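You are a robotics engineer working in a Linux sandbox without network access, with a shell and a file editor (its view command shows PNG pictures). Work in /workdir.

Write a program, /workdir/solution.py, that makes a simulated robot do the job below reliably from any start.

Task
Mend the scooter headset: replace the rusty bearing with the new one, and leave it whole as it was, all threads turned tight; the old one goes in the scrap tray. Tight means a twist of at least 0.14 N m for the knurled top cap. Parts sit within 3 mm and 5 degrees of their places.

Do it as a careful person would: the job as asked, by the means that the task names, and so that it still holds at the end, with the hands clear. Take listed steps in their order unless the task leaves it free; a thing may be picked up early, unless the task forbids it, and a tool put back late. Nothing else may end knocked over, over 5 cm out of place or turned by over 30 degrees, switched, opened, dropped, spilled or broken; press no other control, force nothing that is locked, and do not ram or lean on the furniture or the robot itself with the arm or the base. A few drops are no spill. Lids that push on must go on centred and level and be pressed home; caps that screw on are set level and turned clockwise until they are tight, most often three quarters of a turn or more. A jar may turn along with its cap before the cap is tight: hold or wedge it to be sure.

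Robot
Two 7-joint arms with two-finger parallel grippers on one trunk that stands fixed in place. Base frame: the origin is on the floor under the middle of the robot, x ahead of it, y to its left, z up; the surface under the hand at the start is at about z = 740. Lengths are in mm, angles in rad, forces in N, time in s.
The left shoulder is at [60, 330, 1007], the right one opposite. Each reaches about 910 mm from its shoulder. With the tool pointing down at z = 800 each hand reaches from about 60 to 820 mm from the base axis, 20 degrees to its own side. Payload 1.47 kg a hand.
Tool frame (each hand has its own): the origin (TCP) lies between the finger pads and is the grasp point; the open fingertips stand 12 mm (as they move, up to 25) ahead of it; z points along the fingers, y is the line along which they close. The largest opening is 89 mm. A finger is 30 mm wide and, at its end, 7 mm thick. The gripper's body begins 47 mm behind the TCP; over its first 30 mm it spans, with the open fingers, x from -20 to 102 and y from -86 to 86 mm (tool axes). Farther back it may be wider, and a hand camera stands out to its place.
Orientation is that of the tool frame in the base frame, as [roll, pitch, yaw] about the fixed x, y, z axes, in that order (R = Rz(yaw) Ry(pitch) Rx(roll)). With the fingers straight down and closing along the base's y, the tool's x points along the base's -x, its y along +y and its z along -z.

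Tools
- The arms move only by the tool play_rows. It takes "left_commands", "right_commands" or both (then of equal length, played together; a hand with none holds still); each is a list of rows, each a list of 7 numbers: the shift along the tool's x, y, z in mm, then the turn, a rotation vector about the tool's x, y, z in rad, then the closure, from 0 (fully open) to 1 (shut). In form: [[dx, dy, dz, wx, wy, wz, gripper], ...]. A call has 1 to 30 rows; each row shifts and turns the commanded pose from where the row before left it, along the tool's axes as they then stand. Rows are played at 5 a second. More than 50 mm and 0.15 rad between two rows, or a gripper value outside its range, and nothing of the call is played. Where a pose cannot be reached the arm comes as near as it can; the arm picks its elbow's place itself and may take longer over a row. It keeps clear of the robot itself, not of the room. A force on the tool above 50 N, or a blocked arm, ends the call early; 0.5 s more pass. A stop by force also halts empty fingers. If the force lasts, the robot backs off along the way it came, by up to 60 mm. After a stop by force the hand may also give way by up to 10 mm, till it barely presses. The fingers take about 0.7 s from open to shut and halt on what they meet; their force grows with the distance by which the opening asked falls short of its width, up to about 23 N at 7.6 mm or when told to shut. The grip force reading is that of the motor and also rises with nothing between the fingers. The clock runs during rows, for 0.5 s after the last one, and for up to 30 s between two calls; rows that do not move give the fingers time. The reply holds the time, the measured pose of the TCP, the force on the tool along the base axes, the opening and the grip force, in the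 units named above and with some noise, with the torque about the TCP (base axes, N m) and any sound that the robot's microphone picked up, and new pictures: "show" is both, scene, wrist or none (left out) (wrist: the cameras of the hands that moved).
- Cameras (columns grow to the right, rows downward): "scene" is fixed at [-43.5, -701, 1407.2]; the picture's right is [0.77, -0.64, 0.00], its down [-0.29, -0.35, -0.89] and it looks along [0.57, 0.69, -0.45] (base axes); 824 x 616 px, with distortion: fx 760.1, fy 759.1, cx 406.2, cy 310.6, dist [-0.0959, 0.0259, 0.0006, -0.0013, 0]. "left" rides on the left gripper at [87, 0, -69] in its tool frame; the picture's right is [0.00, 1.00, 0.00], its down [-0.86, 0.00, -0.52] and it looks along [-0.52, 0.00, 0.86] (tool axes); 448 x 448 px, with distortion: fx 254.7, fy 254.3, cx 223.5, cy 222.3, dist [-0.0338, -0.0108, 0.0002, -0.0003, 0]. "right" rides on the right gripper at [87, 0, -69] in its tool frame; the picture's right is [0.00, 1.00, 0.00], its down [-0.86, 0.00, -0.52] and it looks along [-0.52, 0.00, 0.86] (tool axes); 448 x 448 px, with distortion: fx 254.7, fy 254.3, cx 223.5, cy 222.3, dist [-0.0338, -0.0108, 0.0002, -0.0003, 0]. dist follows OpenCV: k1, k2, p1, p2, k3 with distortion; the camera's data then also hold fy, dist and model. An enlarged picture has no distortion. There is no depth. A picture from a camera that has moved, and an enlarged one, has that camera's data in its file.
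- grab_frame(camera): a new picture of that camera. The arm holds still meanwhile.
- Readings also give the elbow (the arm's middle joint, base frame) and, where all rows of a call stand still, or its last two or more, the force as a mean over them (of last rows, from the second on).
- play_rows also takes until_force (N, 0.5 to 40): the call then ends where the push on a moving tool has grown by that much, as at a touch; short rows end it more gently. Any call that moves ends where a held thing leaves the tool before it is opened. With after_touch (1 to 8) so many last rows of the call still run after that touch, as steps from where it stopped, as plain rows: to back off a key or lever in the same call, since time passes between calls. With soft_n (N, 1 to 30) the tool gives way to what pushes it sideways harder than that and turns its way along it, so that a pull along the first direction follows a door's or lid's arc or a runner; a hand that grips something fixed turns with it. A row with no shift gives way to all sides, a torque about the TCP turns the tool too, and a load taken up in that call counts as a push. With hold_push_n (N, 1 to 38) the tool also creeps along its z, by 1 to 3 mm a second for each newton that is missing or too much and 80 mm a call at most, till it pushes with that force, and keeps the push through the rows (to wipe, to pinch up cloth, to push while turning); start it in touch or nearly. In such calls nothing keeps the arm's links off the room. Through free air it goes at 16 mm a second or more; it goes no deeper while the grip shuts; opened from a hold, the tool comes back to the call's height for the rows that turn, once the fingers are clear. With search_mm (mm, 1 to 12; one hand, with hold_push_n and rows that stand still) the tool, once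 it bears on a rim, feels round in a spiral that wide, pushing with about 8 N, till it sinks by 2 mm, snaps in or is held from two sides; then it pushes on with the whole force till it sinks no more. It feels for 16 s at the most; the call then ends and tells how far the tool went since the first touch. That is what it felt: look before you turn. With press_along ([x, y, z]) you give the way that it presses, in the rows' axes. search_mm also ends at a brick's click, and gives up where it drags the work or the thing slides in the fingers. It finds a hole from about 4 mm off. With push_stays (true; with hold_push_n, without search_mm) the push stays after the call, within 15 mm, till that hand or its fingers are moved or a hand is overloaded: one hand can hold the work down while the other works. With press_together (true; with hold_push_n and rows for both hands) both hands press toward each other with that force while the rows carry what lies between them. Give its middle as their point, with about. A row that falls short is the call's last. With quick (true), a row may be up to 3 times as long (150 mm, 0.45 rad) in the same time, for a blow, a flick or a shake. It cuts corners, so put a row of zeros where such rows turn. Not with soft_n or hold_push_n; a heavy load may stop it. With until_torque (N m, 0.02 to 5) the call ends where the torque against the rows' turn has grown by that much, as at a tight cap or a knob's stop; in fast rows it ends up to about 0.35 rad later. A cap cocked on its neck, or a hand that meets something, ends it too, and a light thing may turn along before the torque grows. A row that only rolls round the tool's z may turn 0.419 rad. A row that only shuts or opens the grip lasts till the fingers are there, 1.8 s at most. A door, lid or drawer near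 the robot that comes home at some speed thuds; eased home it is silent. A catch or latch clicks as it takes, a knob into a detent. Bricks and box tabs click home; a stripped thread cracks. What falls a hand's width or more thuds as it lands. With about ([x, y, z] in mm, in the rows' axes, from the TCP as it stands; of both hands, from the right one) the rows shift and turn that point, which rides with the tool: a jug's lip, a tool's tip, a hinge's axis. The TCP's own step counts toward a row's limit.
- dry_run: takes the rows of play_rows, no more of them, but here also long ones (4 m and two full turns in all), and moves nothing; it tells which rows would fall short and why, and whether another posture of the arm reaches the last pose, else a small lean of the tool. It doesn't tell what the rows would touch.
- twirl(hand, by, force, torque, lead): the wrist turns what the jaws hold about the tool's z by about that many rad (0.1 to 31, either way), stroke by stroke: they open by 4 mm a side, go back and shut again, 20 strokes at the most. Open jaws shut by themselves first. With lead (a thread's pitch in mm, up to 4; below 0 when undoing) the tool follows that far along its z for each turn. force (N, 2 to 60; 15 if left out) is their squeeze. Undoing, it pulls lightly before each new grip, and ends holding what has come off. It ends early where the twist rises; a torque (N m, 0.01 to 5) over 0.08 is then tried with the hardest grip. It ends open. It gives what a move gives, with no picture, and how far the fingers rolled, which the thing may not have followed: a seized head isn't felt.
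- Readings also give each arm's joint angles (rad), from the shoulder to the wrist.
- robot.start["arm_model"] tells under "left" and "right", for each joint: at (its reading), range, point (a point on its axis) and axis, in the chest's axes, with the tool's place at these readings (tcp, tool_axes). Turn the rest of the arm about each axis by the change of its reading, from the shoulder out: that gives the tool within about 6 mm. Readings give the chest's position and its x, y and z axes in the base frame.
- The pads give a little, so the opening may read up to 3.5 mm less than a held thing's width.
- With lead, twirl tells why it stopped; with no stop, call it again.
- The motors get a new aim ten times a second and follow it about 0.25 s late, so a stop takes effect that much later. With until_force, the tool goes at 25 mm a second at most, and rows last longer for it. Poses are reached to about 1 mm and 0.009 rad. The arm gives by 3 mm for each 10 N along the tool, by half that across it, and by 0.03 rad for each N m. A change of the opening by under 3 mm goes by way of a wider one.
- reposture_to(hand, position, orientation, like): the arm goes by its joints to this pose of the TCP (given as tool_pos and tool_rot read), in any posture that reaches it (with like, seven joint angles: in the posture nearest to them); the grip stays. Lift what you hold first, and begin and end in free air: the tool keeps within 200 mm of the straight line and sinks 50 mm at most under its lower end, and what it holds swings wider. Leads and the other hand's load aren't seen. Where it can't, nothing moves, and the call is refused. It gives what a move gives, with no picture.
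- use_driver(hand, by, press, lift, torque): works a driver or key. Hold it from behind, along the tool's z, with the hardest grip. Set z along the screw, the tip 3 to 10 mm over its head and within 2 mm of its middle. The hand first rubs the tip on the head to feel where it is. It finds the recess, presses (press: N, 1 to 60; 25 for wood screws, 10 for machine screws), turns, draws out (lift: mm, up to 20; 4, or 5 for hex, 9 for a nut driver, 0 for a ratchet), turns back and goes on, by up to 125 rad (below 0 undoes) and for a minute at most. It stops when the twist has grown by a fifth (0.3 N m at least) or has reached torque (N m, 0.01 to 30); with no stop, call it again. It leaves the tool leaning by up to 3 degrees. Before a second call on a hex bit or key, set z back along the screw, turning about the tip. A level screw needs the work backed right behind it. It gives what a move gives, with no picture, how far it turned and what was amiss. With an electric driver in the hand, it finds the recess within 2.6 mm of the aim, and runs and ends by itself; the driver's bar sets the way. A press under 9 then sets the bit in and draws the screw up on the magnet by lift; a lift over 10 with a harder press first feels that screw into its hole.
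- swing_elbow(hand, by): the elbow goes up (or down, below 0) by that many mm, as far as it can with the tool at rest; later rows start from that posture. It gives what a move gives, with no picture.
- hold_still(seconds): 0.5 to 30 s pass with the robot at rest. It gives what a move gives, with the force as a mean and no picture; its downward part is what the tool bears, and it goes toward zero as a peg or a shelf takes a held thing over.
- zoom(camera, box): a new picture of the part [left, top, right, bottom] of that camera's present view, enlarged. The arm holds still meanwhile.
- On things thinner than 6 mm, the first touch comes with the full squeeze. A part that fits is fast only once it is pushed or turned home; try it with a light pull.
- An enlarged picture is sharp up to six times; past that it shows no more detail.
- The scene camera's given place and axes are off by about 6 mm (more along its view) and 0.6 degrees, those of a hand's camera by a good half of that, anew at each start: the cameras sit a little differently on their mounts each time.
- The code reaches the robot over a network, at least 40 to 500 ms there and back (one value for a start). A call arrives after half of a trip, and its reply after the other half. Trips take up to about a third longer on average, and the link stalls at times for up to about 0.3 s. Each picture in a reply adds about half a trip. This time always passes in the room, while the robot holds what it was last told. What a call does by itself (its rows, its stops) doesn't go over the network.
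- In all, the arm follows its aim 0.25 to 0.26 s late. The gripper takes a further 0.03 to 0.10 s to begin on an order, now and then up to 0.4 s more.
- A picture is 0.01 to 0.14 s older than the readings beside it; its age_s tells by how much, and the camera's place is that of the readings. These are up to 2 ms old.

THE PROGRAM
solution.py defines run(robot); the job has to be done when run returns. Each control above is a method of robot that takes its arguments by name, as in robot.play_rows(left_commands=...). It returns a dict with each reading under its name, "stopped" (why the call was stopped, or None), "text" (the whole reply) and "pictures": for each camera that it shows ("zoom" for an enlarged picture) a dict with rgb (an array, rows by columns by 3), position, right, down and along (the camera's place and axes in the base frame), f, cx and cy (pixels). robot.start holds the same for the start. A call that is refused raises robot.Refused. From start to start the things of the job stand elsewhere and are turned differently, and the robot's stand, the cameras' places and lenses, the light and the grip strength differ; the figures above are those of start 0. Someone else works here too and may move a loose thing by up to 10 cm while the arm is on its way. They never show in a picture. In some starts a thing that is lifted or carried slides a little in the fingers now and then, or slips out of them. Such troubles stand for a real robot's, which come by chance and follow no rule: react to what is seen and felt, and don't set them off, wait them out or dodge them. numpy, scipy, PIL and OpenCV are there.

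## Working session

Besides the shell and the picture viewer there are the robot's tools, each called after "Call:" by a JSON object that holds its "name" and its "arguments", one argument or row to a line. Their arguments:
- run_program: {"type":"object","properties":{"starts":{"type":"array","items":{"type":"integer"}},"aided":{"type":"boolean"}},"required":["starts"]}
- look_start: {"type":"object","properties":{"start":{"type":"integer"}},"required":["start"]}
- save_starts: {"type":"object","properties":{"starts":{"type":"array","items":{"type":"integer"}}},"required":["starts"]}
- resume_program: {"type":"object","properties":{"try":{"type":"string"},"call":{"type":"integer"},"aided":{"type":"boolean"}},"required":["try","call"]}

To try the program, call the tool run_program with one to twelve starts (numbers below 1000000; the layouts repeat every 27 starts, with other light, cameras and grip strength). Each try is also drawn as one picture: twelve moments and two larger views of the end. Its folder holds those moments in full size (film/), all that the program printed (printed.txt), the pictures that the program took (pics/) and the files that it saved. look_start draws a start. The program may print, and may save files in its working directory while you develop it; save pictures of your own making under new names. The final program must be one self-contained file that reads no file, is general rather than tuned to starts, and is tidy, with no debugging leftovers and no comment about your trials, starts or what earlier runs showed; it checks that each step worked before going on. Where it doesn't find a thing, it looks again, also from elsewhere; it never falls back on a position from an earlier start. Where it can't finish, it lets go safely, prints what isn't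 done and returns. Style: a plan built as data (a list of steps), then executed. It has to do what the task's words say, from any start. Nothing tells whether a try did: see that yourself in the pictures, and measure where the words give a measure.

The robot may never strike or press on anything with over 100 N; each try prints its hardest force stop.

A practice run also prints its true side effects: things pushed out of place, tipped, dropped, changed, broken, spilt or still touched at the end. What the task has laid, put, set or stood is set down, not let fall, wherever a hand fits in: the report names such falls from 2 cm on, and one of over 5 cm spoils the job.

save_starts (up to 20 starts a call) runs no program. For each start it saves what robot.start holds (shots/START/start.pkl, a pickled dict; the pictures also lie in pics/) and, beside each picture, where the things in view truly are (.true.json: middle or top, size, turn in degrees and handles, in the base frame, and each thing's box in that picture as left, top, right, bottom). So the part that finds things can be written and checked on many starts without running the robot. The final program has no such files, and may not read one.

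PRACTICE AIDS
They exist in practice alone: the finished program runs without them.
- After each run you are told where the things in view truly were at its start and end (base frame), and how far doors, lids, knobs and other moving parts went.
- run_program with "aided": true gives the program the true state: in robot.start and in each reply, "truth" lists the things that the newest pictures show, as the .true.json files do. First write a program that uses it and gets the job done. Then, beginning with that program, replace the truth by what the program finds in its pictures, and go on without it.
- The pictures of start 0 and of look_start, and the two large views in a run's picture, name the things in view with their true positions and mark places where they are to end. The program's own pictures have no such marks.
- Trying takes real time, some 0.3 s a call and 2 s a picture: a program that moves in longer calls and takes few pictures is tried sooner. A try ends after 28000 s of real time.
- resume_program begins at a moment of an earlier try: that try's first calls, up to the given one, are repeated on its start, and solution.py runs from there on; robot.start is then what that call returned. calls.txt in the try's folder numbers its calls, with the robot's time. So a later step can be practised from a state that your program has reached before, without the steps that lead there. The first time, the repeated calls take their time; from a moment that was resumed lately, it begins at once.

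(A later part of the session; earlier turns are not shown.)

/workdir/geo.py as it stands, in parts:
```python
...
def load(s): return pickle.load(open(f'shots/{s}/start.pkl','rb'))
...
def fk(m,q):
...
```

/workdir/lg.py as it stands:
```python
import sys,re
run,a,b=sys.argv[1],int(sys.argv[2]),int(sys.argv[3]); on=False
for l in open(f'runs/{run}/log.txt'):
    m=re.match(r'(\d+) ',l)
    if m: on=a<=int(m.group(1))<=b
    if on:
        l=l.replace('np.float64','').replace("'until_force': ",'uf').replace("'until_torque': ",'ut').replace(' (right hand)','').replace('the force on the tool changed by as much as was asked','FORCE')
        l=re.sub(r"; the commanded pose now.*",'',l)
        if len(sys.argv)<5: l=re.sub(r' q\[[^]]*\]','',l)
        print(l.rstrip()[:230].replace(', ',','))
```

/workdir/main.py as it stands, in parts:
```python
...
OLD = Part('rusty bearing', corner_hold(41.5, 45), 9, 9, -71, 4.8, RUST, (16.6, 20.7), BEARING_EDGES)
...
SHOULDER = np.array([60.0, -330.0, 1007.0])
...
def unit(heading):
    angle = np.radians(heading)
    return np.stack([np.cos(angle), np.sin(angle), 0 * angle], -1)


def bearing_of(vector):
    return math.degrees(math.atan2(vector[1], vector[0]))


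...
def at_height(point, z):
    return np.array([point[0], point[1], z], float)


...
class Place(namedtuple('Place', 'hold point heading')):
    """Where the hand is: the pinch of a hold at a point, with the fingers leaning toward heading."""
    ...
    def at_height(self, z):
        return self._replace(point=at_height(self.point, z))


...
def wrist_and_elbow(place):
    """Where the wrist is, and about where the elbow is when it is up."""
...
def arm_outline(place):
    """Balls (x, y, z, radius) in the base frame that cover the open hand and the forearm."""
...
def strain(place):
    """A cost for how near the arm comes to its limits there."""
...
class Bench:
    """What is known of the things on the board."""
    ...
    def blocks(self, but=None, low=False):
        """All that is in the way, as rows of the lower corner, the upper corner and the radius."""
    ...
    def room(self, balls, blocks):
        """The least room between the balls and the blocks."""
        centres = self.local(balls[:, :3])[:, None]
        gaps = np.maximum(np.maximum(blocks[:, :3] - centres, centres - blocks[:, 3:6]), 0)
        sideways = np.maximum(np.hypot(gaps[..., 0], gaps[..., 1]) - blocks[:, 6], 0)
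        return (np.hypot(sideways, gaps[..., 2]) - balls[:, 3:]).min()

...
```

```bash
cd /workdir && python3 lg.py 018_start0 255 290 q; grep option runs/018_start0/log.txt | sed 's/np.float64//g'; grep -c DRY runs/018_start0/log.txt
```

```text
255 t580.4 ease_arm<locate:centring reposture_to  p[359.9,-30.0,1159.9] h90.2 w54.9 F[-0.3,0.0,-0.1] T-0.01 q[0.46,-0.51,0.0,2.2,0.76,1.16,-1.33]
256 t581.7 ease_arm<locate:centring 2  p[359.7,-30.0,1160.0] h90.2 w54.9 F[0.02,0.2,0.02] T-0.01 q[0.46,-0.51,0.0,2.2,0.76,1.16,-1.33]
257 t583.1 locate:centring<put_aside:centring 3  p[359.7,-30.0,1160.0] h90.2 w54.9 F[-0.13,0.11,-0.21] T0.03 q[0.46,-0.51,0.0,2.2,0.76,1.16,-1.33]
259 t589.1 inspect<locate:centring 22  p[324.3,-405.6,825.4] h90.4 w54.9 F[0.38,0.23,0.22] T0.01 q[0.64,0.17,-1.36,2.54,0.73,1.31,-2.81]
      option (16,[54.9,45.0,-15.0,0.0],[321.7,-402.1,801.0],90,[0.0,0.0,0.0],None) cpu 0.1
260 PIC 28 inspect<locate:centring
      spots centring ring [319.7,-402.1,761.0]:0.93
      fit_circles [319.74,-401.54,760.96] d[0.1,0.5,0.0] share 0.94
      make_out centring ring [319.7,-401.5,756.5] axis[0.0,0.0,1.0] lugsFalse sure True
261 t595.2 ease_arm<pull_off:rusty 22  p[359.1,-28.5,1159.9] h90.4 w54.9 F[0.03,0.61,0.4] T-0.01 q[0.49,-0.51,-0.02,2.21,0.75,1.15,-1.32]
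262 t596.3 ease_arm<pull_off:rusty reposture_to  p[359.9,-29.2,1160.0] h90.4 w54.9 F[-0.1,-0.5,0.3] T0.01 q[0.49,-0.51,-0.02,2.21,0.75,1.15,-1.32]
263 t597.5 ease_arm<pull_off:rusty 2  p[359.8,-29.2,1159.9] h90.4 w54.9 F[-0.19,-0.32,0.11] T0.0 q[0.49,-0.51,-0.02,2.21,0.75,1.15,-1.32]
264 t600.0 shows_on_top:rusty<pull_off:rusty 8  p[468.2,-39.7,1115.5] h90.0 w54.9 F[-0.4,0.03,-0.29] T0.0 q[0.47,-0.18,-0.13,2.02,0.8,1.13,-1.52]
265 PIC 29 shows_on_top:rusty<pull_off:rusty
      fit_circles [469.51,17.46,1056.96] d[-0.2,0.0,-0.0] share 0.83
266 t602.4 pull_off:rusty<take:rusty 3  p[468.2,-39.8,1115.8] h90.0 w59.8 F[0.08,-0.21,-0.06] T0.01 q[0.47,-0.18,-0.13,2.02,0.8,1.13,-1.52]
267 t604.4 pull_off:rusty<take:rusty 6  p[471.0,11.2,1107.8] h90.4 w59.8 F[-0.3,-0.03,-0.04] T0.03 q[0.52,-0.1,-0.07,1.97,0.82,1.05,-1.48]
268 t609.7 close_on:rusty<pull_off:rusty 12 {uf7} p[469.7,10.9,1009.1] h90.3 w59.8 F[0.01,0.01,0.08] T0.03 q[0.53,-0.03,-0.05,2.14,0.96,0.88,-1.69]
269 t611.1 close_on:rusty<pull_off:rusty 3  p[469.7,10.9,1009.2] h90.4 w59.8 F[0.2,-0.24,0.21] T0.0 q[0.53,-0.03,-0.05,2.14,0.96,0.88,-1.69]
270 t612.6 close_on:rusty<pull_off:rusty 3  p[469.9,11.7,1008.6] h90.0 w59.8 F[0.03,-0.05,0.05] T-0.07 q[0.53,-0.03,-0.05,2.15,0.96,0.86,-1.69]
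271 t614.3 close_on:rusty<pull_off:rusty 3  p[470.1,11.7,1008.8] h89.9 w41.4 F[0.02,0.02,-0.06] T-0.02 q[0.53,-0.03,-0.05,2.15,0.96,0.86,-1.68]
272 t619.4 lift_off:rusty<pull_off:rusty 21 {uf8} p[470.3,11.7,1099.8] h89.9 w41.4 F[0.1,0.22,-0.37] T-0.01 q[0.51,-0.1,-0.05,2.0,0.83,1.02,-1.48]
273 t623.3 carry_down<scrap:rusty 15  p[329.3,12.3,830.3] h90.2 w41.4 F[0.47,-0.03,-0.74] T-0.01 q[0.72,0.02,0.04,2.59,1.68,0.55,-2.34]
275 t629.7 scrap:rusty 16  p[440.0,168.5,867.1] h0.1 w41.4 F[0.04,-0.02,-0.12] T0.03 q[2.19,1.32,-1.38,1.88,0.94,0.61,0.63]
      option (27,[41.5,45.0,-15.0,12.0],[446.6,171.1,760.2],0,[-0.0,-0.0,-80.0],None) cpu 0.0
276 PIC 30 scrap:rusty
      tray_corners [448.5,175.4,776.5] [99.8,129.7]
277 PIC 31 see_in_hand:rusty<scrap:rusty
      fit_circles [443.66,169.25,845.1] d[-2.6,0.7,0.6] share 0.51
278 t632.7 scrap:rusty 4  p[443.4,175.6,818.1] h0.1 w41.4 F[0.12,0.4,-0.49] T0.0 q[2.14,1.38,-1.29,1.83,0.97,0.55,0.67]
279 t636.1 scrap:rusty 15 {uf2.5} p[445.3,175.5,788.3] h0.1 w41.4 F[-0.6,0.0,1.1] T0.0 q[2.12,1.43,-1.25,1.81,1.01,0.52,0.68] ["stopped in row 12: FORCE
280 t637.4 scrap:rusty 2  p[445.3,175.5,788.3] h0.1 w41.4 F[0.34,0.2,0.15] T-0.04 q[2.12,1.43,-1.25,1.81,1.01,0.52,0.68]
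281 t639.0 scrap:rusty 3  p[445.3,175.4,788.3] h0.1 w53.5 F[0.09,-0.01,-0.16] T0.0 q[2.12,1.43,-1.25,1.81,1.01,0.52,0.68]
282 t641.5 scrap:rusty 8  p[443.7,175.4,873.3] h0.1 w53.5 F[0.42,0.37,0.25] T0.01 q[2.17,1.32,-1.39,1.84,0.93,0.63,0.64]
283 PIC 32 scrap:rusty
      tray_corners [449.0,175.2,776.5] [100.1,129.6]
284 PIC 33 scrap:rusty
      fit_circles [449.51,176.03,764.99] d[1.0,0.6,0.0] share 0.76
285 t645.4 ease_arm<locate:new 23  p[443.6,175.7,1150.2] h0.1 w53.5 F[-0.4,-0.1,0.9] T0.03 q[2.1,1.03,-1.75,1.44,0.62,1.13,0.59] ['right hand out of reach,approached as far as the arm can: row 8 (row 8: the arm would me
!!! the arm fell short of its aim
286 t647.1 recover 3  p[443.2,176.2,1149.9] h0.1 w59.9 F[-0.05,-0.07,-0.21] T0.02 q[2.1,1.03,-1.75,1.44,0.62,1.13,0.59]
287 t648.2 ease_arm<locate:new 16  p[443.2,176.2,1149.9] h0.1 w59.9 F[-0.5,-0.4,-0.1] T-0.01 q[2.1,1.03,-1.75,1.44,0.62,1.13,0.59] ['right hand out of reach,approached as far as the arm can: row 1 (row 1: the arm would 
!!! the arm fell short of its aim
288 t649.7 recover 3  p[443.2,176.2,1149.9] h0.1 w59.9 F[-0.21,-0.15,-0.2] T-0.03 q[2.1,1.03,-1.75,1.44,0.62,1.13,0.59]
289 t650.8 ease_arm<locate:new 16  p[443.2,176.2,1149.9] h0.1 w59.9 F[-0.6,0.0,-0.6] T0.04 q[2.1,1.03,-1.75,1.44,0.62,1.13,0.59] ['right hand out of reach,approached as far as the arm can: row 1 (row 1: the arm would me
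!!! the arm fell short of its aim
290 t651.9 ease_arm<locate:new 16  p[443.2,176.1,1149.9] h0.1 w59.9 F[-0.4,-0.4,1.0] T-0.02 q[2.1,1.03,-1.75,1.44,0.62,1.13,0.59] ['right hand out of reach,approached as far as the arm can: row 1 (row 1: the arm would m
!!! the arm fell short of its aim
      option (95, [88.7, 45.0, -15.0, 0.0], [320.1, -25.7, 921.5], 90, [0.0, 0.0, 0.0], None) cpu 0.1
      option (16, [88.7, 45.0, -15.0, 0.0], [308.7, 171.4, 800.5], 90, [0.0, 0.0, 0.0], None) cpu 0.1
      option (1, [38.0, 20.0, -12.0, 18.0], [318.8, 276.4, 750.1], 90, [-0.0, -0.0, -51.4], None) cpu 0.2
      option (16, [55.5, 45.0, -15.0, 0.0], [318.4, 274.9, 817.5], 90, [0.0, 0.0, 0.0], None) cpu 0.1
      option (8, [40.0, 45.0, -15.0, 18.0], [320.8, -263.2, 749.4], 90, [-0.0, -0.0, -52.5], None) cpu 0.2
      option (16, [58.4, 45.0, -15.0, 0.0], [322.6, -262.1, 832.0], 90, [0.0, 0.0, 0.0], None) cpu 0.1
      option (16, [35.4, 45.0, -15.0, 18.0], [319.1, 96.9, 749.8], 90, [-0.0, -0.0, -52.2], None) cpu 0.2
      option (16, [53.3, 45.0, -15.0, 0.0], [319.8, 95.8, 801.7], 90, [0.0, 0.0, 0.0], None) cpu 0.1
      option (32, [35.4, 45.0, -15.0, 18.0], [321.0, -343.3, 749.8], 90, [-0.0, -0.0, -52.2], None) cpu 0.2
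      option (16, [53.4, 45.0, -15.0, 0.0], [320.8, -342.5, 801.7], 90, [0.0, 0.0, 0.0], None) cpu 0.1
      option (27, [48.0, 45.0, -15.0, 18.0], [319.7, -63.2, 748.9], 90, [-0.0, -0.0, -53.1], None) cpu 0.1
      option (25, [65.7, 45.0, -15.0, 0.0], [321.1, -61.5, 802.6], 120, [0.0, 0.0, 0.0], None) cpu 0.1
      option (53, [37.0, 45.0, -15.0, 18.0], [321.5, -403.2, 749.6], 90, [-0.0, -0.0, -52.3], None) cpu 0.1
      option (16, [54.9, 45.0, -15.0, 0.0], [321.7, -402.1, 801.0], 90, [0.0, 0.0, 0.0], None) cpu 0.1
      option (27, [41.5, 45.0, -15.0, 12.0], [446.6, 171.1, 760.2], 0, [-0.0, -0.0, -80.0], None) cpu 0.0
0
```

```bash
cd /workdir && grep -n "def scrap" -A48 main_v2.py | head -90; grep "^285" runs/018_start0/log.txt | cut -c1-500; cat ik.py | head -70
```

```text
729:    def scrap(self, part):
730-        hand = self.hand
731-        self.take(part)
732-        for _ in range(4):
733-            top = at_height(self.tray.mean(0), self.board + TRAY_FLOOR + part.height)
734-            heading = self.approach(part, top, play=12)[0]
735-            self.travel(part, top + 75 * UP, heading)
736-            corners = tray_corners(hand.look(), self.tray.mean(0), 200)
737-            if corners is None:
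738-                self.find_tray()
739-                continue
740-            self.tray = corners
741-            if apart(corners.mean(0), top) < 12:
742-                break
743-        else:
744-            raise Mishap('the scrap tray cannot be made out')
745-        top = at_height(self.tray.mean(0), top[2])
746-        self.set_down(part, top, heading, play=12)
747-        found, share = fit_circles(hand.look_at(top, 100), top, part.edges, 8, 4)
748-        if share < 0.3:
749-            raise Mishap(f'the {part.name} is not seen in the tray')
750-
751-    def thread_on(self, part, heading):
752-        """Lowers the held part over the steerer, or the cap into it, till it is seated."""
753-        hand = self.hand
754-        entered = 4 if part is CAP else 5
755-        for _ in range(3):
756-            hand.move(self.held_pose(part, self.top + (part.height + 6) * UP, heading))
757-            view = self.see_in_hand(part)
758-            if part is not CAP:
759-                self.sight_steerer(view)
760-            mouth = self.top + part.height * UP
761-            if part is CLAMP:
762-                heading = hand.heading + wrap(self.rear - lug_heading(view, self.held_top(part)))
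763-            pose = self.held_pose(part, mouth + 3 * UP, heading)
764-            hand.move(pose)
765-            hand.trim(pose, 0.5)
766-            hand.move(self.held_pose(part, mouth - 9 * UP, heading), step=2, until_force=3.5)
767-            if self.held_top(part)[2] < mouth[2] - entered:
768-                break
769-        else:
770-            hand.shift(15 * UP)
771-            raise Mishap(f'the {part.name} does not go on')
772-        if part is CAP:
773-            return
774-        for force in (6, 7, 8, 9, 10, 12):
775-            hand.move(self.held_pose(part, self.seat(part) - 3 * UP, heading), step=4, until_force=force)
776-            if self.held_top(part)[2] < self.seat(part)[2] + 1.8:
777-                return
285 t645.4 ease_arm<locate:new 23  p[443.6, 175.7, 1150.2] h0.1 w53.5 F[-0.4, -0.1, 0.9] T0.03 q[2.1, 1.03, -1.75, 1.44, 0.62, 1.13, 0.59] ['right hand out of reach, approached as far as the arm can: row 8 (row 8: the arm would meet the other arm; short by 9.0 mm and 0.0 rad)']
import numpy as np, math
from scipy.spatial.transform import Rotation as Rot
from geo import load, fk
M=load(0)['arm_model']['right']
def tool_axes(h, lean): return Rot.from_euler('ZY', [h, -lean], degrees=True).as_matrix() @ np.diag([1.0, -1.0, -1.0])
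def pose(g,h,lean):
    R=tool_axes(h,lean); return np.array(g,float)-R@[-15 if lean>30 else 0,0,23],R
def solve(q,p,R,n=8,bias=None,k=0.0):
    q=np.array(q,float)
    for i in range(n):
        t,A,P,X=fk(M,q)
        e=np.r_[(p-t)/1000,Rot.from_matrix(R@A.T).as_rotvec()*0.3]
        J=np.vstack([np.cross(X,t-P).T/1000,X.T*0.3])
        Ji=J.T@np.linalg.inv(J@J.T+1e-5*np.eye(6))
        dq=Ji@e
        if bias is not None: dq+=k*(np.eye(7)-np.linalg.pinv(J)@J)@(np.array(bias)-q)
        q+=dq*min(1,0.3/ (np.abs(dq).max()+1e-9))
        if np.linalg.norm(e)<2e-4 and bias is None: break
    return q,np.linalg.norm(e)
def path(q,poses,**kw):
    p0,R0=fk(M,q)[:2]; Q=[]
    for p,R in poses:
        rv=Rot.from_matrix(R0.T@R).as_rotvec(); n=max(1,math.ceil(max(np.linalg.norm(p-p0)/20,np.linalg.norm(rv)/0.07)))
        for i in range(1,n+1):
            q,e=solve(q,p0+(p-p0)*i/n,R0@Rot.from_rotvec(rv*i/n).as_matrix(),**kw); Q.append(np.r_[q,e])
        p0,R0=p,R
    return q,np.array(Q)
if __name__=='__main__':
    np.set_printoptions(precision=2,suppress=True,linewidth=150)
    rad=lambda p: math.degrees(math.atan2(p[1]+330,p[0]-60))
    for s,X,Y,v0 in ((3,621,-34,130),(1,521,-34,130),(9,471,16,190)):
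        q=load(s)['right_joint angles']; r=rad((X,Y))
        q,_=path(q,[pose((X-110,Y-60,1187),90,45),pose((X,Y,1107),90,45),pose((X,Y,1107),0,45),pose((X,Y,1097),0,12),pose((X,Y,1097),90,12)]); print(s,q)
        for k in range(11):
            q,_=path(q,[pose((X,Y,1062),r-70,12),pose((X,Y,1062),r,12),pose((X,Y,1062),r+70,12)]+[pose((X,Y,1062),r,12)]*(k<10))
        print('  after strokes',q)
        for i in range(6):
            L=12 if i==0 else 45
            if i: q,_=path(q,[pose((X,Y,1090),90,45)]); print('   top',q)
            g=(X-150,Y-v0-58*i); h=min(90,rad(g)+55) if s!=3 else 90
            q,_=path(q,[pose((*g,1090),h,L),pose((*g,815),h,L)]); print('  put',i,q)
            q,_=path(q,[pose((*g,815),h,45),pose((*g,1097),h,45)])
```

View /workdir/runs/018_start0/film.png

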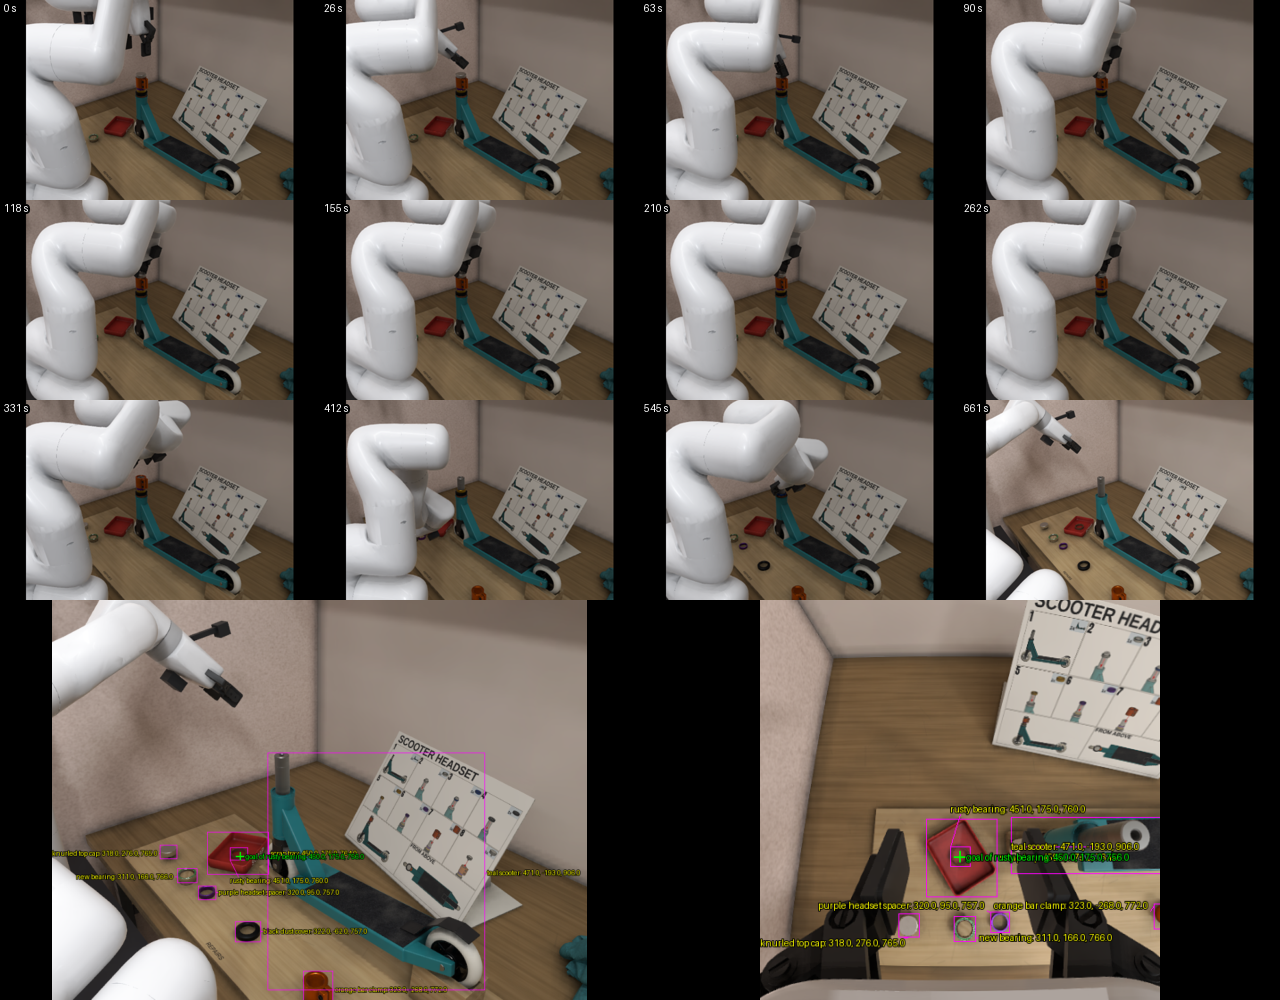

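```bash
cd /workdir && cat geo.py | head -40; cat > t12.py <<'E'
from main import *
from geo import load, fk
np.set_printoptions(precision=1,suppress=True,linewidth=160)
b=Bench(np.array([470,17,1057.])); b.stack=[]
c=np.array([449,175.2,776.5]); u,v=unit(31),unit(121)
for a,bb in ((65,50),(50,65)):
  b.tray=np.array([c+sa*a*u+sb*bb*v for sa,sb in ((1,1),(1,-1),(-1,-1),(-1,1))])
  print(a,bb)
  for h in range(-20,150,10):
    p=Place(OLD.hold._replace(play=12),at_height(c,760.2),h)
    bl=b.blocks(); balls=arm_outline(p)
    rooms=[b.room(balls[i:i+1],bl) for i in range(len(balls))]
    w,e=wrist_and_elbow(p)
    print(h,round(strain(p)),round(min(rooms),1),np.argmin(rooms),round(bearing_of(w-SHOULDER)))
M=load(0)['arm_model']['left']
print([ (j['range'],j['at']) for j in M['joints']] if 'joints' in M else M)
for q in ([0.5,-0.1,0,0.7,0,2.54,-2.64],[0.5,-0.2,0,0.3,0,0.5,-2.64],[0.5,-0.3,0,0.4,0,0.4,-2.64],[0,-0.3,0,0.4,0,0.4,-2.64],[0.5,-0.5,0,0.5,0,1.5,-2.64]):
    t,A,P,X=fk(M,q); print(q,t,Rotation.from_matrix(A).as_euler('xyz').round(2).tolist(),A[:,2],P.round().tolist())
E
python3 t12.py
```

```text
import pickle, json, numpy as np, cv2
from scipy.spatial.transform import Rotation as Rot
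def load(s): return pickle.load(open(f'shots/{s}/start.pkl','rb'))
def ray(p,uv):
    K=np.array([[p['f'],0,p['cx']],[0,p.get('fy',p['f']),p['cy']],[0,0,1]])
    n=cv2.undistortPoints(np.array(uv,float).reshape(-1,1,2),K,np.array(p.get('dist',np.zeros(5)),float)).reshape(-1,2)
    return n[:,:1]*np.array(p['right'])+n[:,1:]*np.array(p['down'])+np.array(p['along'])
def onz(p,uv,z):
    d=ray(p,uv); o=np.array(p['position']); return o+d*((z-o[2])/d[:,2:])
def fk(m,q):
    R=np.eye(3);t=np.zeros(3);pts=[];axs=[]
    for i in range(7):
        a=np.array(m['axis'][i]);a=a/np.linalg.norm(a);p=np.array(m['point'][i])
        pts.append(R@p+t);axs.append(R@a)
        Ri=Rot.from_rotvec(a*(q[i]-m['at'][i])).as_matrix()
        t=t+R@(p-Ri@p);R=R@Ri
    off=np.array([0,0,1007.])
    return R@np.array(m['tcp'])+t+off,R@np.array(m['tool_axes']).T,np.array(pts)+off,np.array(axs)
if __name__=='__main__':
    d=load(0);p=d['pictures']['scene']
    print(onz(p,[[409,240],[160,328]],740))
    p=d['pictures']['left']
    print(onz(p,[[403,39],[340,268],[322,316]],740), onz(p,[[314,57],[293,204]],755))
    d=load(3);p=d['pictures']['left']
    print(onz(p,[[384,134],[330,275]],740), onz(p,[[314,152],[296,256]],755))
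    p=d['pictures']['right']; print(onz(p,[[25,133],[58,252]],755))
    d=load(0)
    for h in ('left','right'):
        print(np.round(fk(d['arm_model'][h],np.zeros(7))[2],1), np.round(fk(d['arm_model'][h],np.zeros(7))[3],2),np.round(fk(d['arm_model'][h],np.zeros(7))[0],1),np.round(fk(d['arm_model'][h],np.zeros(7))[1],2))
    print(np.round(fk(d['arm_model']['left'],[0.981, -0.48, -0.428, 1.555, -0.215, 2.019, -2.639])[2]))
    for s in range(27):
        d=load(s); print(s,d['left_joint angles'],d['left_elbow'],d['right_joint angles'])
65 50
-20 0 12.2 10 69
-10 0 10.1 6 69
0 0 8.9 6 68
10 0 7.5 6 66
20 0 7.8 6 64
30 16 8.9 6 61
40 36 8.2 7 57
50 55 5.5 15 53
60 45 -3.3 15 49
70 26 -7.7 15 46
80 6 -27.9 20 42
90 0 -53.1 20 40
100 0 -58.0 20 38
110 0 -41.5 20 37
120 0 -27.5 21 36
130 0 -37.5 21 36
140 0 -35.5 21 36
50 65
-20 0 9.7 7 69
-10 0 12.1 11 69
0 0 12.8 11 68
10 0 14.1 11 66
20 0 16.7 11 64
30 16 19.0 13 61
40 36 13.3 13 57
50 55 5.5 15 53
60 45 -3.3 15 49
70 26 -7.7 15 46
80 6 -27.9 20 42
90 0 -53.1 20 40
100 0 -58.0 20 38
110 0 -41.5 20 37
120 0 -27.5 21 36
130 0 -37.5 21 36
140 0 -35.5 21 36
{'at': [1.15174, -0.39078, -0.44, 1.5022, -0.17872, 1.99037, -2.47366], 'range': [[-3.05433, 3.05433], [-2.02458, 2.05949], [-3.05433, 3.05433], [-0.05236, 3.15905], [-3.05433, 3.05433], [-1.65806, 3.10669], [-3.05433, 3.05433]], 'point': [[60.0, 330.0, 0.0], [60.0, 330.0, 0.0], [14.6, 432.0, 270.9], [52.9, 401.0, 289.0], [282.6, 237.3, 498.2], [282.6, 237.3, 498.2], [342.3, 190.2, 401.1]], 'axis': [[0.0, 0.0, -1.0], [0.9135, 0.4068, 0.0], [0.155, -0.348, -0.9246], [0.6663, 0.7278, -0.1623], [-0.7171, 0.5656, -0.4073], [0.6193, 0.7852, 0.0], [0.0, 0.0, 1.0]], 'slides': [False, False, False, False, False, False, False], 'tcp': [342.3, 190.2, 251.4], 'tool_axes': [[-1.0, -0.0001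, 0.0], [-0.0001, 1.0, 0.0], [0.0, 0.0, -1.0]]}
[0.5, -0.1, 0, 0.7, 0, 2.54, -2.64] [ 260.8  220.3 1383.6] [-3.14, 0.0, -3.14] [ 0. -0. -1.] [[60.0, 330.0, 1007.0], [60.0, 330.0, 1007.0], [34.0, 344.0, 1299.0], [80.0, 319.0, 1304.0], [194.0, 257.0, 1630.0], [194.0, 257.0, 1630.0], [261.0, 220.0, 1533.0]]
[0.5, -0.2, 0, 0.3, 0, 0.5, -2.64] [  83.5  317.2 1899.8] [-0.32, 0.52, -1.09] [ 0.5 -0.3  0.8] [[60.0, 330.0, 1007.0], [60.0, 330.0, 1007.0], [9.0, 358.0, 1294.0], [54.0, 333.0, 1305.0], [16.0, 354.0, 1653.0], [16.0, 354.0, 1653.0], [9.0, 358.0, 1776.0]]
[0.5, -0.3, 0, 0.4, 0, 0.4, -2.64] [  35.5  343.4 1904. ] [-0.26, 0.43, -1.06] [ 0.4 -0.2  0.9] [[60.0, 330.0, 1007.0], [60.0, 330.0, 1007.0], [-16.0, 372.0, 1287.0], [28.0, 348.0, 1302.0], [-10.0, 368.0, 1651.0], [-10.0, 368.0, 1651.0], [-27.0, 378.0, 1773.0]]
[0, -0.3, 0, 0.4, 0, 0.4, -2.64] [  32.1  330.  1904. ] [-0.26, 0.43, -0.56] [0.5 0.  0.9] [[60.0, 330.0, 1007.0], [60.0, 330.0, 1007.0], [-27.0, 330.0, 1287.0], [24.0, 330.0, 1302.0], [-19.0, 330.0, 1651.0], [-19.0, 330.0, 1651.0], [-40.0, 330.0, 1773.0]]
[0.5, -0.5, 0, 0.5, 0, 1.5, -2.64] [ 120.3  297.  1725.2] [-1.42, 1.06, -1.94] [ 0.9 -0.5  0.1] [[60.0, 330.0, 1007.0], [60.0, 330.0, 1007.0], [-63.0, 397.0, 1264.0], [-23.0, 375.0, 1289.0], [-91.0, 412.0, 1632.0], [-91.0, 412.0, 1632.0], [-11.0, 369.0, 1715.0]]
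```

```bash
cd /workdir && grep -n "def approach" -A32 main_v2.py; ls runs | grep -E "^01[457]"| tr '\n' ' '; for r in runs/015_*; do echo $r; grep -E "set_down:rusty" $r/log.txt | tail -1 | cut -c1-200; done; for s in $(seq 0 26); do python3 - <<E
import json,glob
for f in sorted(glob.glob('shots/$s/pics/*true.json'))[:3]:
    T=json.load(open(f)); T=T if isinstance(T,list) else T.get('things',T)
    d={t['name']:t for t in T}
    if 'scrap tray' in d and 'orange bar clamp' in d:
        t=d['scrap tray']; c=d['orange bar clamp']['centre']; p=t.get('centre') or t.get('top'); print($s,c[:2],'tray side',round(c[0]-p[0]),'back',round(c[1]+5-p[1]),t.get('yaw')); break
E
done
```

```text
469:    def approach(self, part, top, headings=range(-90, 111, 5), play=PLAY):
470-        """The best heading from which to hold the part with its top at that place, and its cost."""
471-        bars, outline = self.obstacles(part), hand_outline(part.width + play)
472-        options = []
473-        for heading in headings:
474-            position, axes = tool_pose(part, top - part.grip * UP, heading)
475-            wrist = position - WRIST_BACK * axes[:, 2] - SHOULDER
476-            reach, skew = math.hypot(*wrist[:2]), wrap(heading - bearing_of(wrist))
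477-            stretch = math.hypot(reach, wrist[2] + self.carry_height(part) - top[2] + part.grip)
478-            room = clearance(np.column_stack([position + outline[:, :3] @ axes.T, outline[:, 3]]), bars)
479-            easy_reach = 470 if part is CAP else 330
480-            cost = (0.3 * abs(heading - self.front) + 3 * max(0, heading - self.front) + 1.5 * max(0, 30 - abs(skew))
481-                    + max(0, easy_reach - reach) + 3 * max(0, stretch - 680) + 4 * max(0, abs(skew) - 125)
482-                    + 6 * max(0, 12 - room) + 100 * max(0, -room))
483-            options.append((cost, heading))
484-        cost, heading = min(options)
485-        return heading, cost
486-
487-    def free_spot(self, part):
488-        """Where on the board to leave the part: clear of everything and easy to reach."""
489-        options = []
490-        for back in range(-290, 470, 10):
491-            top = self.beside_scooter(150, back, part.height)
492-            disc = np.array([[*at_height(top, self.board), part.width / 2]])
493-            in_tray = self.tray is not None and apart(top, self.tray.mean(0)) < 80
494-            if not in_tray and clearance(disc, self.obstacles(part)) > (35 if part in (CAP, CLAMP) else 20):
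495-                options.append((self.approach(part, top, [self.front])[1] + 0.05 * abs(back - 100), back))
496-        if not options:
497-            raise Mishap(f'there is no room for the {part.name}')
498-        return self.beside_scooter(150, min(options)[1], part.height)
499-
500-    def carry_height(self, part):
501-        """Height of the pinch at which the part passes over the headset."""
014_start3 014_start9 015_start0 015_start1 015_start11 015_start13 015_start15 015_start18 015_start19 015_start24 015_start25 015_start3 015_start5 015_start9 017_start1 017_start24 runs/015_start0
255 t556.7 set_down:rusty<scrap:rusty 5  p[445.7, 175.9, 833.1] h-24.6 w53.5 F[-0.12, -0.13, -0.03] T0.0 q[0.66, 0.9, 0.74, 1.45, -1.37, 1.46, 2.22] 
runs/015_start1
242 t460.8 set_down:rusty<scrap:rusty 5  p[472.1, 127.2, 833.8] h-35.0 w53.5 F[-0.36, -0.07, -0.16] T-0.01 q[0.61, 0.87, 0.71, 1.47, -1.28, 1.49, 2.28] 
runs/015_start11
235 t453.9 set_down:rusty<scrap:rusty 5  p[551.7, 272.1, 832.7] h24.9 w53.8 F[0.09, -0.31, 0.15] T0.01 q[1.24, 0.95, -0.47, 1.41, -0.4, 0.18, 1.03] 
runs/015_start13
252 t460.5 set_down:rusty<scrap:rusty 5  p[340.3, -28.8, 833.5] h-14.9 w53.3 F[-0.01, 0.01, 0.29] T-0.02 q[-0.47, -0.85, 1.7, 2.63, 0.15, 0.36, 1.42] 
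runs/015_start15
240 t512.7 set_down:rusty<scrap:rusty 5  p[619.3, 102.8, 833.5] h-10.3 w53.3 F[0.15, -0.12, -0.15] T0.01 q[1.0, 0.77, -0.29, 1.55, -0.9, 0.58, 1.72] 
runs/015_start18
247 t461.1 set_down:rusty<scrap:rusty 5  p[422.4, 41.7, 832.2] h89.9 w53.7 F[-0.03, 0.06, 0.33] T0.0 q[0.35, 0.26, 0.31, 2.3, 1.46, 0.53, -2.22] 
runs/015_start19
233 t461.1 set_down:rusty<scrap:rusty 5  p[478.5, 237.1, 832.6] h70.0 w53.5 F[0.14, 0.12, 0.35] T-0.01 q[0.51, 0.75, 0.56, 1.81, 0.66, -0.11, -1.12] 
runs/015_start24
244 t519.3 set_down:rusty<scrap:rusty 5  p[413.5, -31.4, 832.5] h5.0 w53.3 F[-0.07, 0.09, 0.47] T-0.03 q[-0.86, -0.68, 1.86, 2.7, 0.24, -0.19, 0.87] 
runs/015_start25
258 t517.7 set_down:rusty<scrap:rusty 5  p[298.6, 54.1, 832.0] h90.0 w53.5 F[-0.11, -0.15, 0.17] T0.0 q[0.75, 0.04, 0.18, 2.55, 1.86, 0.45, -2.38] 
runs/015_start3
242 t496.5 set_down:rusty<scrap:rusty 5  p[602.4, 175.0, 833.2] h20.0 w53.8 F[0.1, -0.22, 0.05] T-0.04 q[1.12, 0.83, -0.48, 1.61, -0.61, 0.07, 1.16] 
runs/015_start5
255 t532.3 set_down:rusty<scrap:rusty 5  p[433.8, 169.2, 832.1] h10.2 w54.0 F[-0.2, -0.21, 0.42] T-0.02 q[0.46, 0.62, 0.7, 1.92, -1.62, 0.88, 2.04] 
runs/015_start9
256 t462.9 set_down:rusty<scrap:rusty 5  p[294.7, 20.2, 832.1] h5.0 w53.6 F[0.15, -0.1, 0.33] T-0.02 q[-0.24, -1.34, 1.77, 2.59, 1.27, 0.52, 0.48] 
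0 [471.0, 11.0] tray side 21 back -158 -149.0
1 [521.0, -39.0] tray side 43 back -157 -154.0
2 [471.0, 11.0] tray side 4 back -145 3.0
3 [621.0, -39.0] tray side 15 back -210 90.0
4 [621.0, -39.0] tray side 15 back -210 90.0
5 [471.0, 11.0] tray side 32 back -153 10.0
6 [621.0, -39.0] tray side 18 back -139 -168.0
7 [621.0, -39.0] tray side 15 back -210 90.0
8 [621.0, -39.0] tray side 15 back -210 90.0
9 [471.0, 11.0] tray side 168 back -6 103.0
10 [471.0, 11.0] tray side 34 back -168 94.0
11 [571.0, 61.0] tray side 15 back -210 90.0
12 [521.0, -39.0] tray side 15 back -210 90.0
13 [521.0, -39.0] tray side 173 back -4 -131.0
14 [571.0, -39.0] tray side 21 back -146 159.0
15 [621.0, -39.0] tray side -2 back -136 173.0
16 [621.0, -39.0] tray side 42 back -159 -141.0
17 [621.0, -39.0] tray side 15 back -210 90.0
18 [571.0, 61.0] tray side 152 back 18 38.0
19 [521.0, 61.0] tray side 40 back -178 -15.0
20 [621.0, -39.0] tray side 38 back -173 42.0
21 [621.0, -39.0] tray side 39 back -170 -69.0
22 [571.0, -39.0] tray side 18 back -156 -83.0
23 [621.0, -39.0] tray side 15 back -210 90.0
24 [571.0, 11.0] tray side 153 back 47 89.0
25 [471.0, 11.0] tray side 171 back -42 -171.0
26 [521.0, 11.0] tray side 42 back -162 163.0
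```

```bash
cd /workdir && python3 - <<'E'
from geo import load,fk
import numpy as np
from scipy.spatial.transform import Rotation as R
M=load(0)['arm_model']['left']
for q in ([0.3,-0.15,0,0.5,0,1.55,-2.64],[0,-0.15,0,0.45,0,1.6,-3.0],[0.5,-0.1,0,0.45,0,1.6,-2.64]):
    t,A,P,X=fk(M,q); print(q,t.round(),R.from_matrix(A).as_euler('xyz').round(2).tolist(),A[:,2].round(2),P.round().tolist())
for s in range(27):
    d=load(s); print(s,d['left_joint angles'],d['left_tool_pos'],d['right_joint angles'][:3],d['chest position'])
E
```

```text
[0.3, -0.15, 0, 0.5, 0, 1.55, -2.64] [ 357.  238. 1645.] [-2.19, 0.98, -2.4] [ 0.9  -0.28 -0.32] [[60.0, 330.0, 1007.0], [60.0, 330.0, 1007.0], [18.0, 343.0, 1297.0], [68.0, 328.0, 1305.0], [110.0, 314.0, 1653.0], [110.0, 314.0, 1653.0], [222.0, 280.0, 1693.0]]
[0, -0.15, 0, 0.45, 0, 1.6, -3.0] [ 353.  330. 1647.] [-2.75, 1.21, -2.73] [ 0.95 -0.   -0.32] [[60.0, 330.0, 1007.0], [60.0, 330.0, 1007.0], [16.0, 330.0, 1297.0], [68.0, 330.0, 1305.0], [95.0, 330.0, 1655.0], [95.0, 330.0, 1655.0], [212.0, 330.0, 1695.0]]
[0.5, -0.1, 0, 0.45, 0, 1.6, -2.64] [ 345.  174. 1631.] [-2.26, 0.95, -2.66] [ 0.82 -0.45 -0.37] [[60.0, 330.0, 1007.0], [60.0, 330.0, 1007.0], [34.0, 344.0, 1299.0], [80.0, 319.0, 1304.0], [119.0, 298.0, 1652.0], [119.0, 298.0, 1652.0], [223.0, 241.0, 1687.0]]
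0 [1.152, -0.391, -0.44, 1.503, -0.178, 1.99, -2.473] [342.2, 190.2, 1258.2] [0.614, -0.15, 0.026] [-0.1, -0.0, 1006.7]
1 [0.616, -0.22, 0.075, 1.23, 0.017, 2.129, -2.442] [295.9, 123.6, 1304.9] [1.309, -0.361, -0.539] [0.0, 0.1, 1007.1]
2 [0.984, -0.241, -0.33, 1.443, -0.082, 1.925, -2.508] [364.5, 143.4, 1248.1] [0.757, -0.187, -0.11] [0.1, -0.1, 1007.1]
3 [0.668, -0.19, 0.075, 1.285, 0.016, 2.047, -2.393] [306.2, 94.1, 1283.8] [1.031, -0.298, -0.351] [0.0, 0.0, 1007.0]
4 [0.606, -0.337, -0.058, 1.681, -0.019, 1.796, -2.594] [358.9, 156.5, 1206.0] [0.911, -0.218, -0.26] [-0.1, -0.0, 1007.1]
5 [0.932, -0.473, -0.307, 1.665, -0.147, 1.927, -2.536] [331.0, 209.3, 1235.1] [0.602, -0.164, 0.113] [-0.1, 0.0, 1007.0]
6 [0.822, -0.22, -0.176, 1.573, -0.038, 1.785, -2.499] [375.0, 112.6, 1206.0] [1.236, -0.325, -0.499] [-0.3, 0.1, 1007.0]
7 [0.665, -0.227, 0.033, 1.23, 0.009, 2.136, -2.438] [293.6, 127.8, 1306.8] [1.15, -0.328, -0.443] [0.1, 0.0, 1007.0]
8 [0.735, -0.272, 0.023, 1.491, 0.007, 1.923, -2.382] [306.9, 92.2, 1247.3] [0.698, -0.291, 0.026] [-0.0, -0.0, 1007.0]
9 [0.82, -0.258, -0.093, 1.21, -0.03, 2.189, -2.428] [283.3, 149.7, 1318.3] [0.679, -0.274, 0.061] [-0.0, 0.3, 1007.0]
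10 [0.82, -0.29, -0.084, 1.316, -0.028, 2.114, -2.416] [287.7, 141.0, 1299.3] [0.648, -0.239, 0.105] [-0.1, -0.1, 1006.9]
11 [0.691, -0.281, -0.014, 1.237, -0.005, 2.185, -2.466] [280.0, 155.7, 1317.4] [0.588, -0.133, 0.059] [-0.0, 0.1, 1007.0]
12 [0.74, -0.166, 0.016, 1.215, 0.003, 2.091, -2.386] [305.1, 97.3, 1295.5] [0.735, -0.229, 0.009] [-0.2, -0.1, 1007.1]
13 [0.812, -0.262, -0.215, 1.443, -0.059, 1.953, -2.559] [357.2, 160.1, 1256.1] [1.21, -0.346, -0.48] [0.0, -0.0, 1007.0]
14 [0.712, -0.332, -0.131, 1.676, -0.044, 1.796, -2.564] [360.2, 153.6, 1206.3] [0.775, -0.241, -0.052] [0.1, -0.0, 1007.0]
15 [0.604, -0.328, -0.052, 1.676, -0.016, 1.792, -2.59] [360.3, 153.0, 1205.8] [1.272, -0.394, -0.511] [0.0, 0.0, 1007.0]
16 [0.688, -0.339, -0.136, 1.578, -0.047, 1.899, -2.597] [349.9, 175.6, 1237.5] [1.15, -0.382, -0.436] [-0.1, -0.0, 1007.0]
17 [1.063, -0.276, -0.386, 1.485, -0.108, 1.911, -2.487] [362.7, 147.7, 1242.0] [1.239, -0.33, -0.506] [0.0, -0.2, 1006.8]
18 [0.885, -0.424, -0.136, 1.428, -0.066, 2.133, -2.416] [265.5, 179.2, 1296.6] [0.691, -0.173, 0.086] [-0.1, 0.2, 1007.0]
19 [1.011, -0.476, -0.351, 1.63, -0.171, 1.958, -2.512] [329.2, 212.0, 1243.3] [0.813, -0.188, -0.176] [0.1, -0.1, 1007.0]
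20 [0.977, -0.279, -0.342, 1.4, -0.103, 2.004, -2.536] [351.4, 172.3, 1269.2] [0.674, -0.201, 0.054] [0.0, -0.2, 1007.1]
21 [0.78, -0.253, -0.187, 1.449, -0.051, 1.941, -2.56] [359.3, 155.5, 1253.0] [0.785, -0.225, -0.061] [-0.1, 0.1, 1007.1]
22 [1.026, -0.284, -0.368, 1.445, -0.11, 1.962, -2.512] [356.0, 162.9, 1256.7] [0.906, -0.377, -0.141] [0.1, 0.2, 1007.1]
23 [0.73, -0.29, 0.009, 1.456, 0.002, 1.976, -2.403] [301.1, 109.3, 1262.1] [1.236, -0.429, -0.483] [-0.0, -0.2, 1007.0]
24 [0.874, -0.246, -0.225, 1.593, -0.056, 1.789, -2.498] [372.3, 121.7, 1206.3] [0.661, -0.199, 0.051] [0.1, -0.0, 1007.1]
25 [1.082, -0.328, -0.387, 1.644, -0.126, 1.799, -2.457] [365.0, 141.9, 1206.1] [1.129, -0.312, -0.421] [-0.1, -0.1, 1006.9]
26 [0.817, -0.326, -0.065, 1.478, -0.023, 1.988, -2.395] [295.9, 122.6, 1264.3] [0.792, -0.216, -0.15] [-0.2, -0.0, 1007.1]
```

Call:
{"name": "save_starts", "arguments": {
  "starts": [27,28,54]
}}

```text
shots/27: start.pkl, pics/000_scene.true.json, pics/000_right.true.json, pics/000_left.true.json
shots/28: start.pkl, pics/000_scene.true.json, pics/000_right.true.json, pics/000_left.true.json
shots/54: start.pkl, pics/000_scene.true.json, pics/000_right.true.json, pics/000_left.true.json
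```

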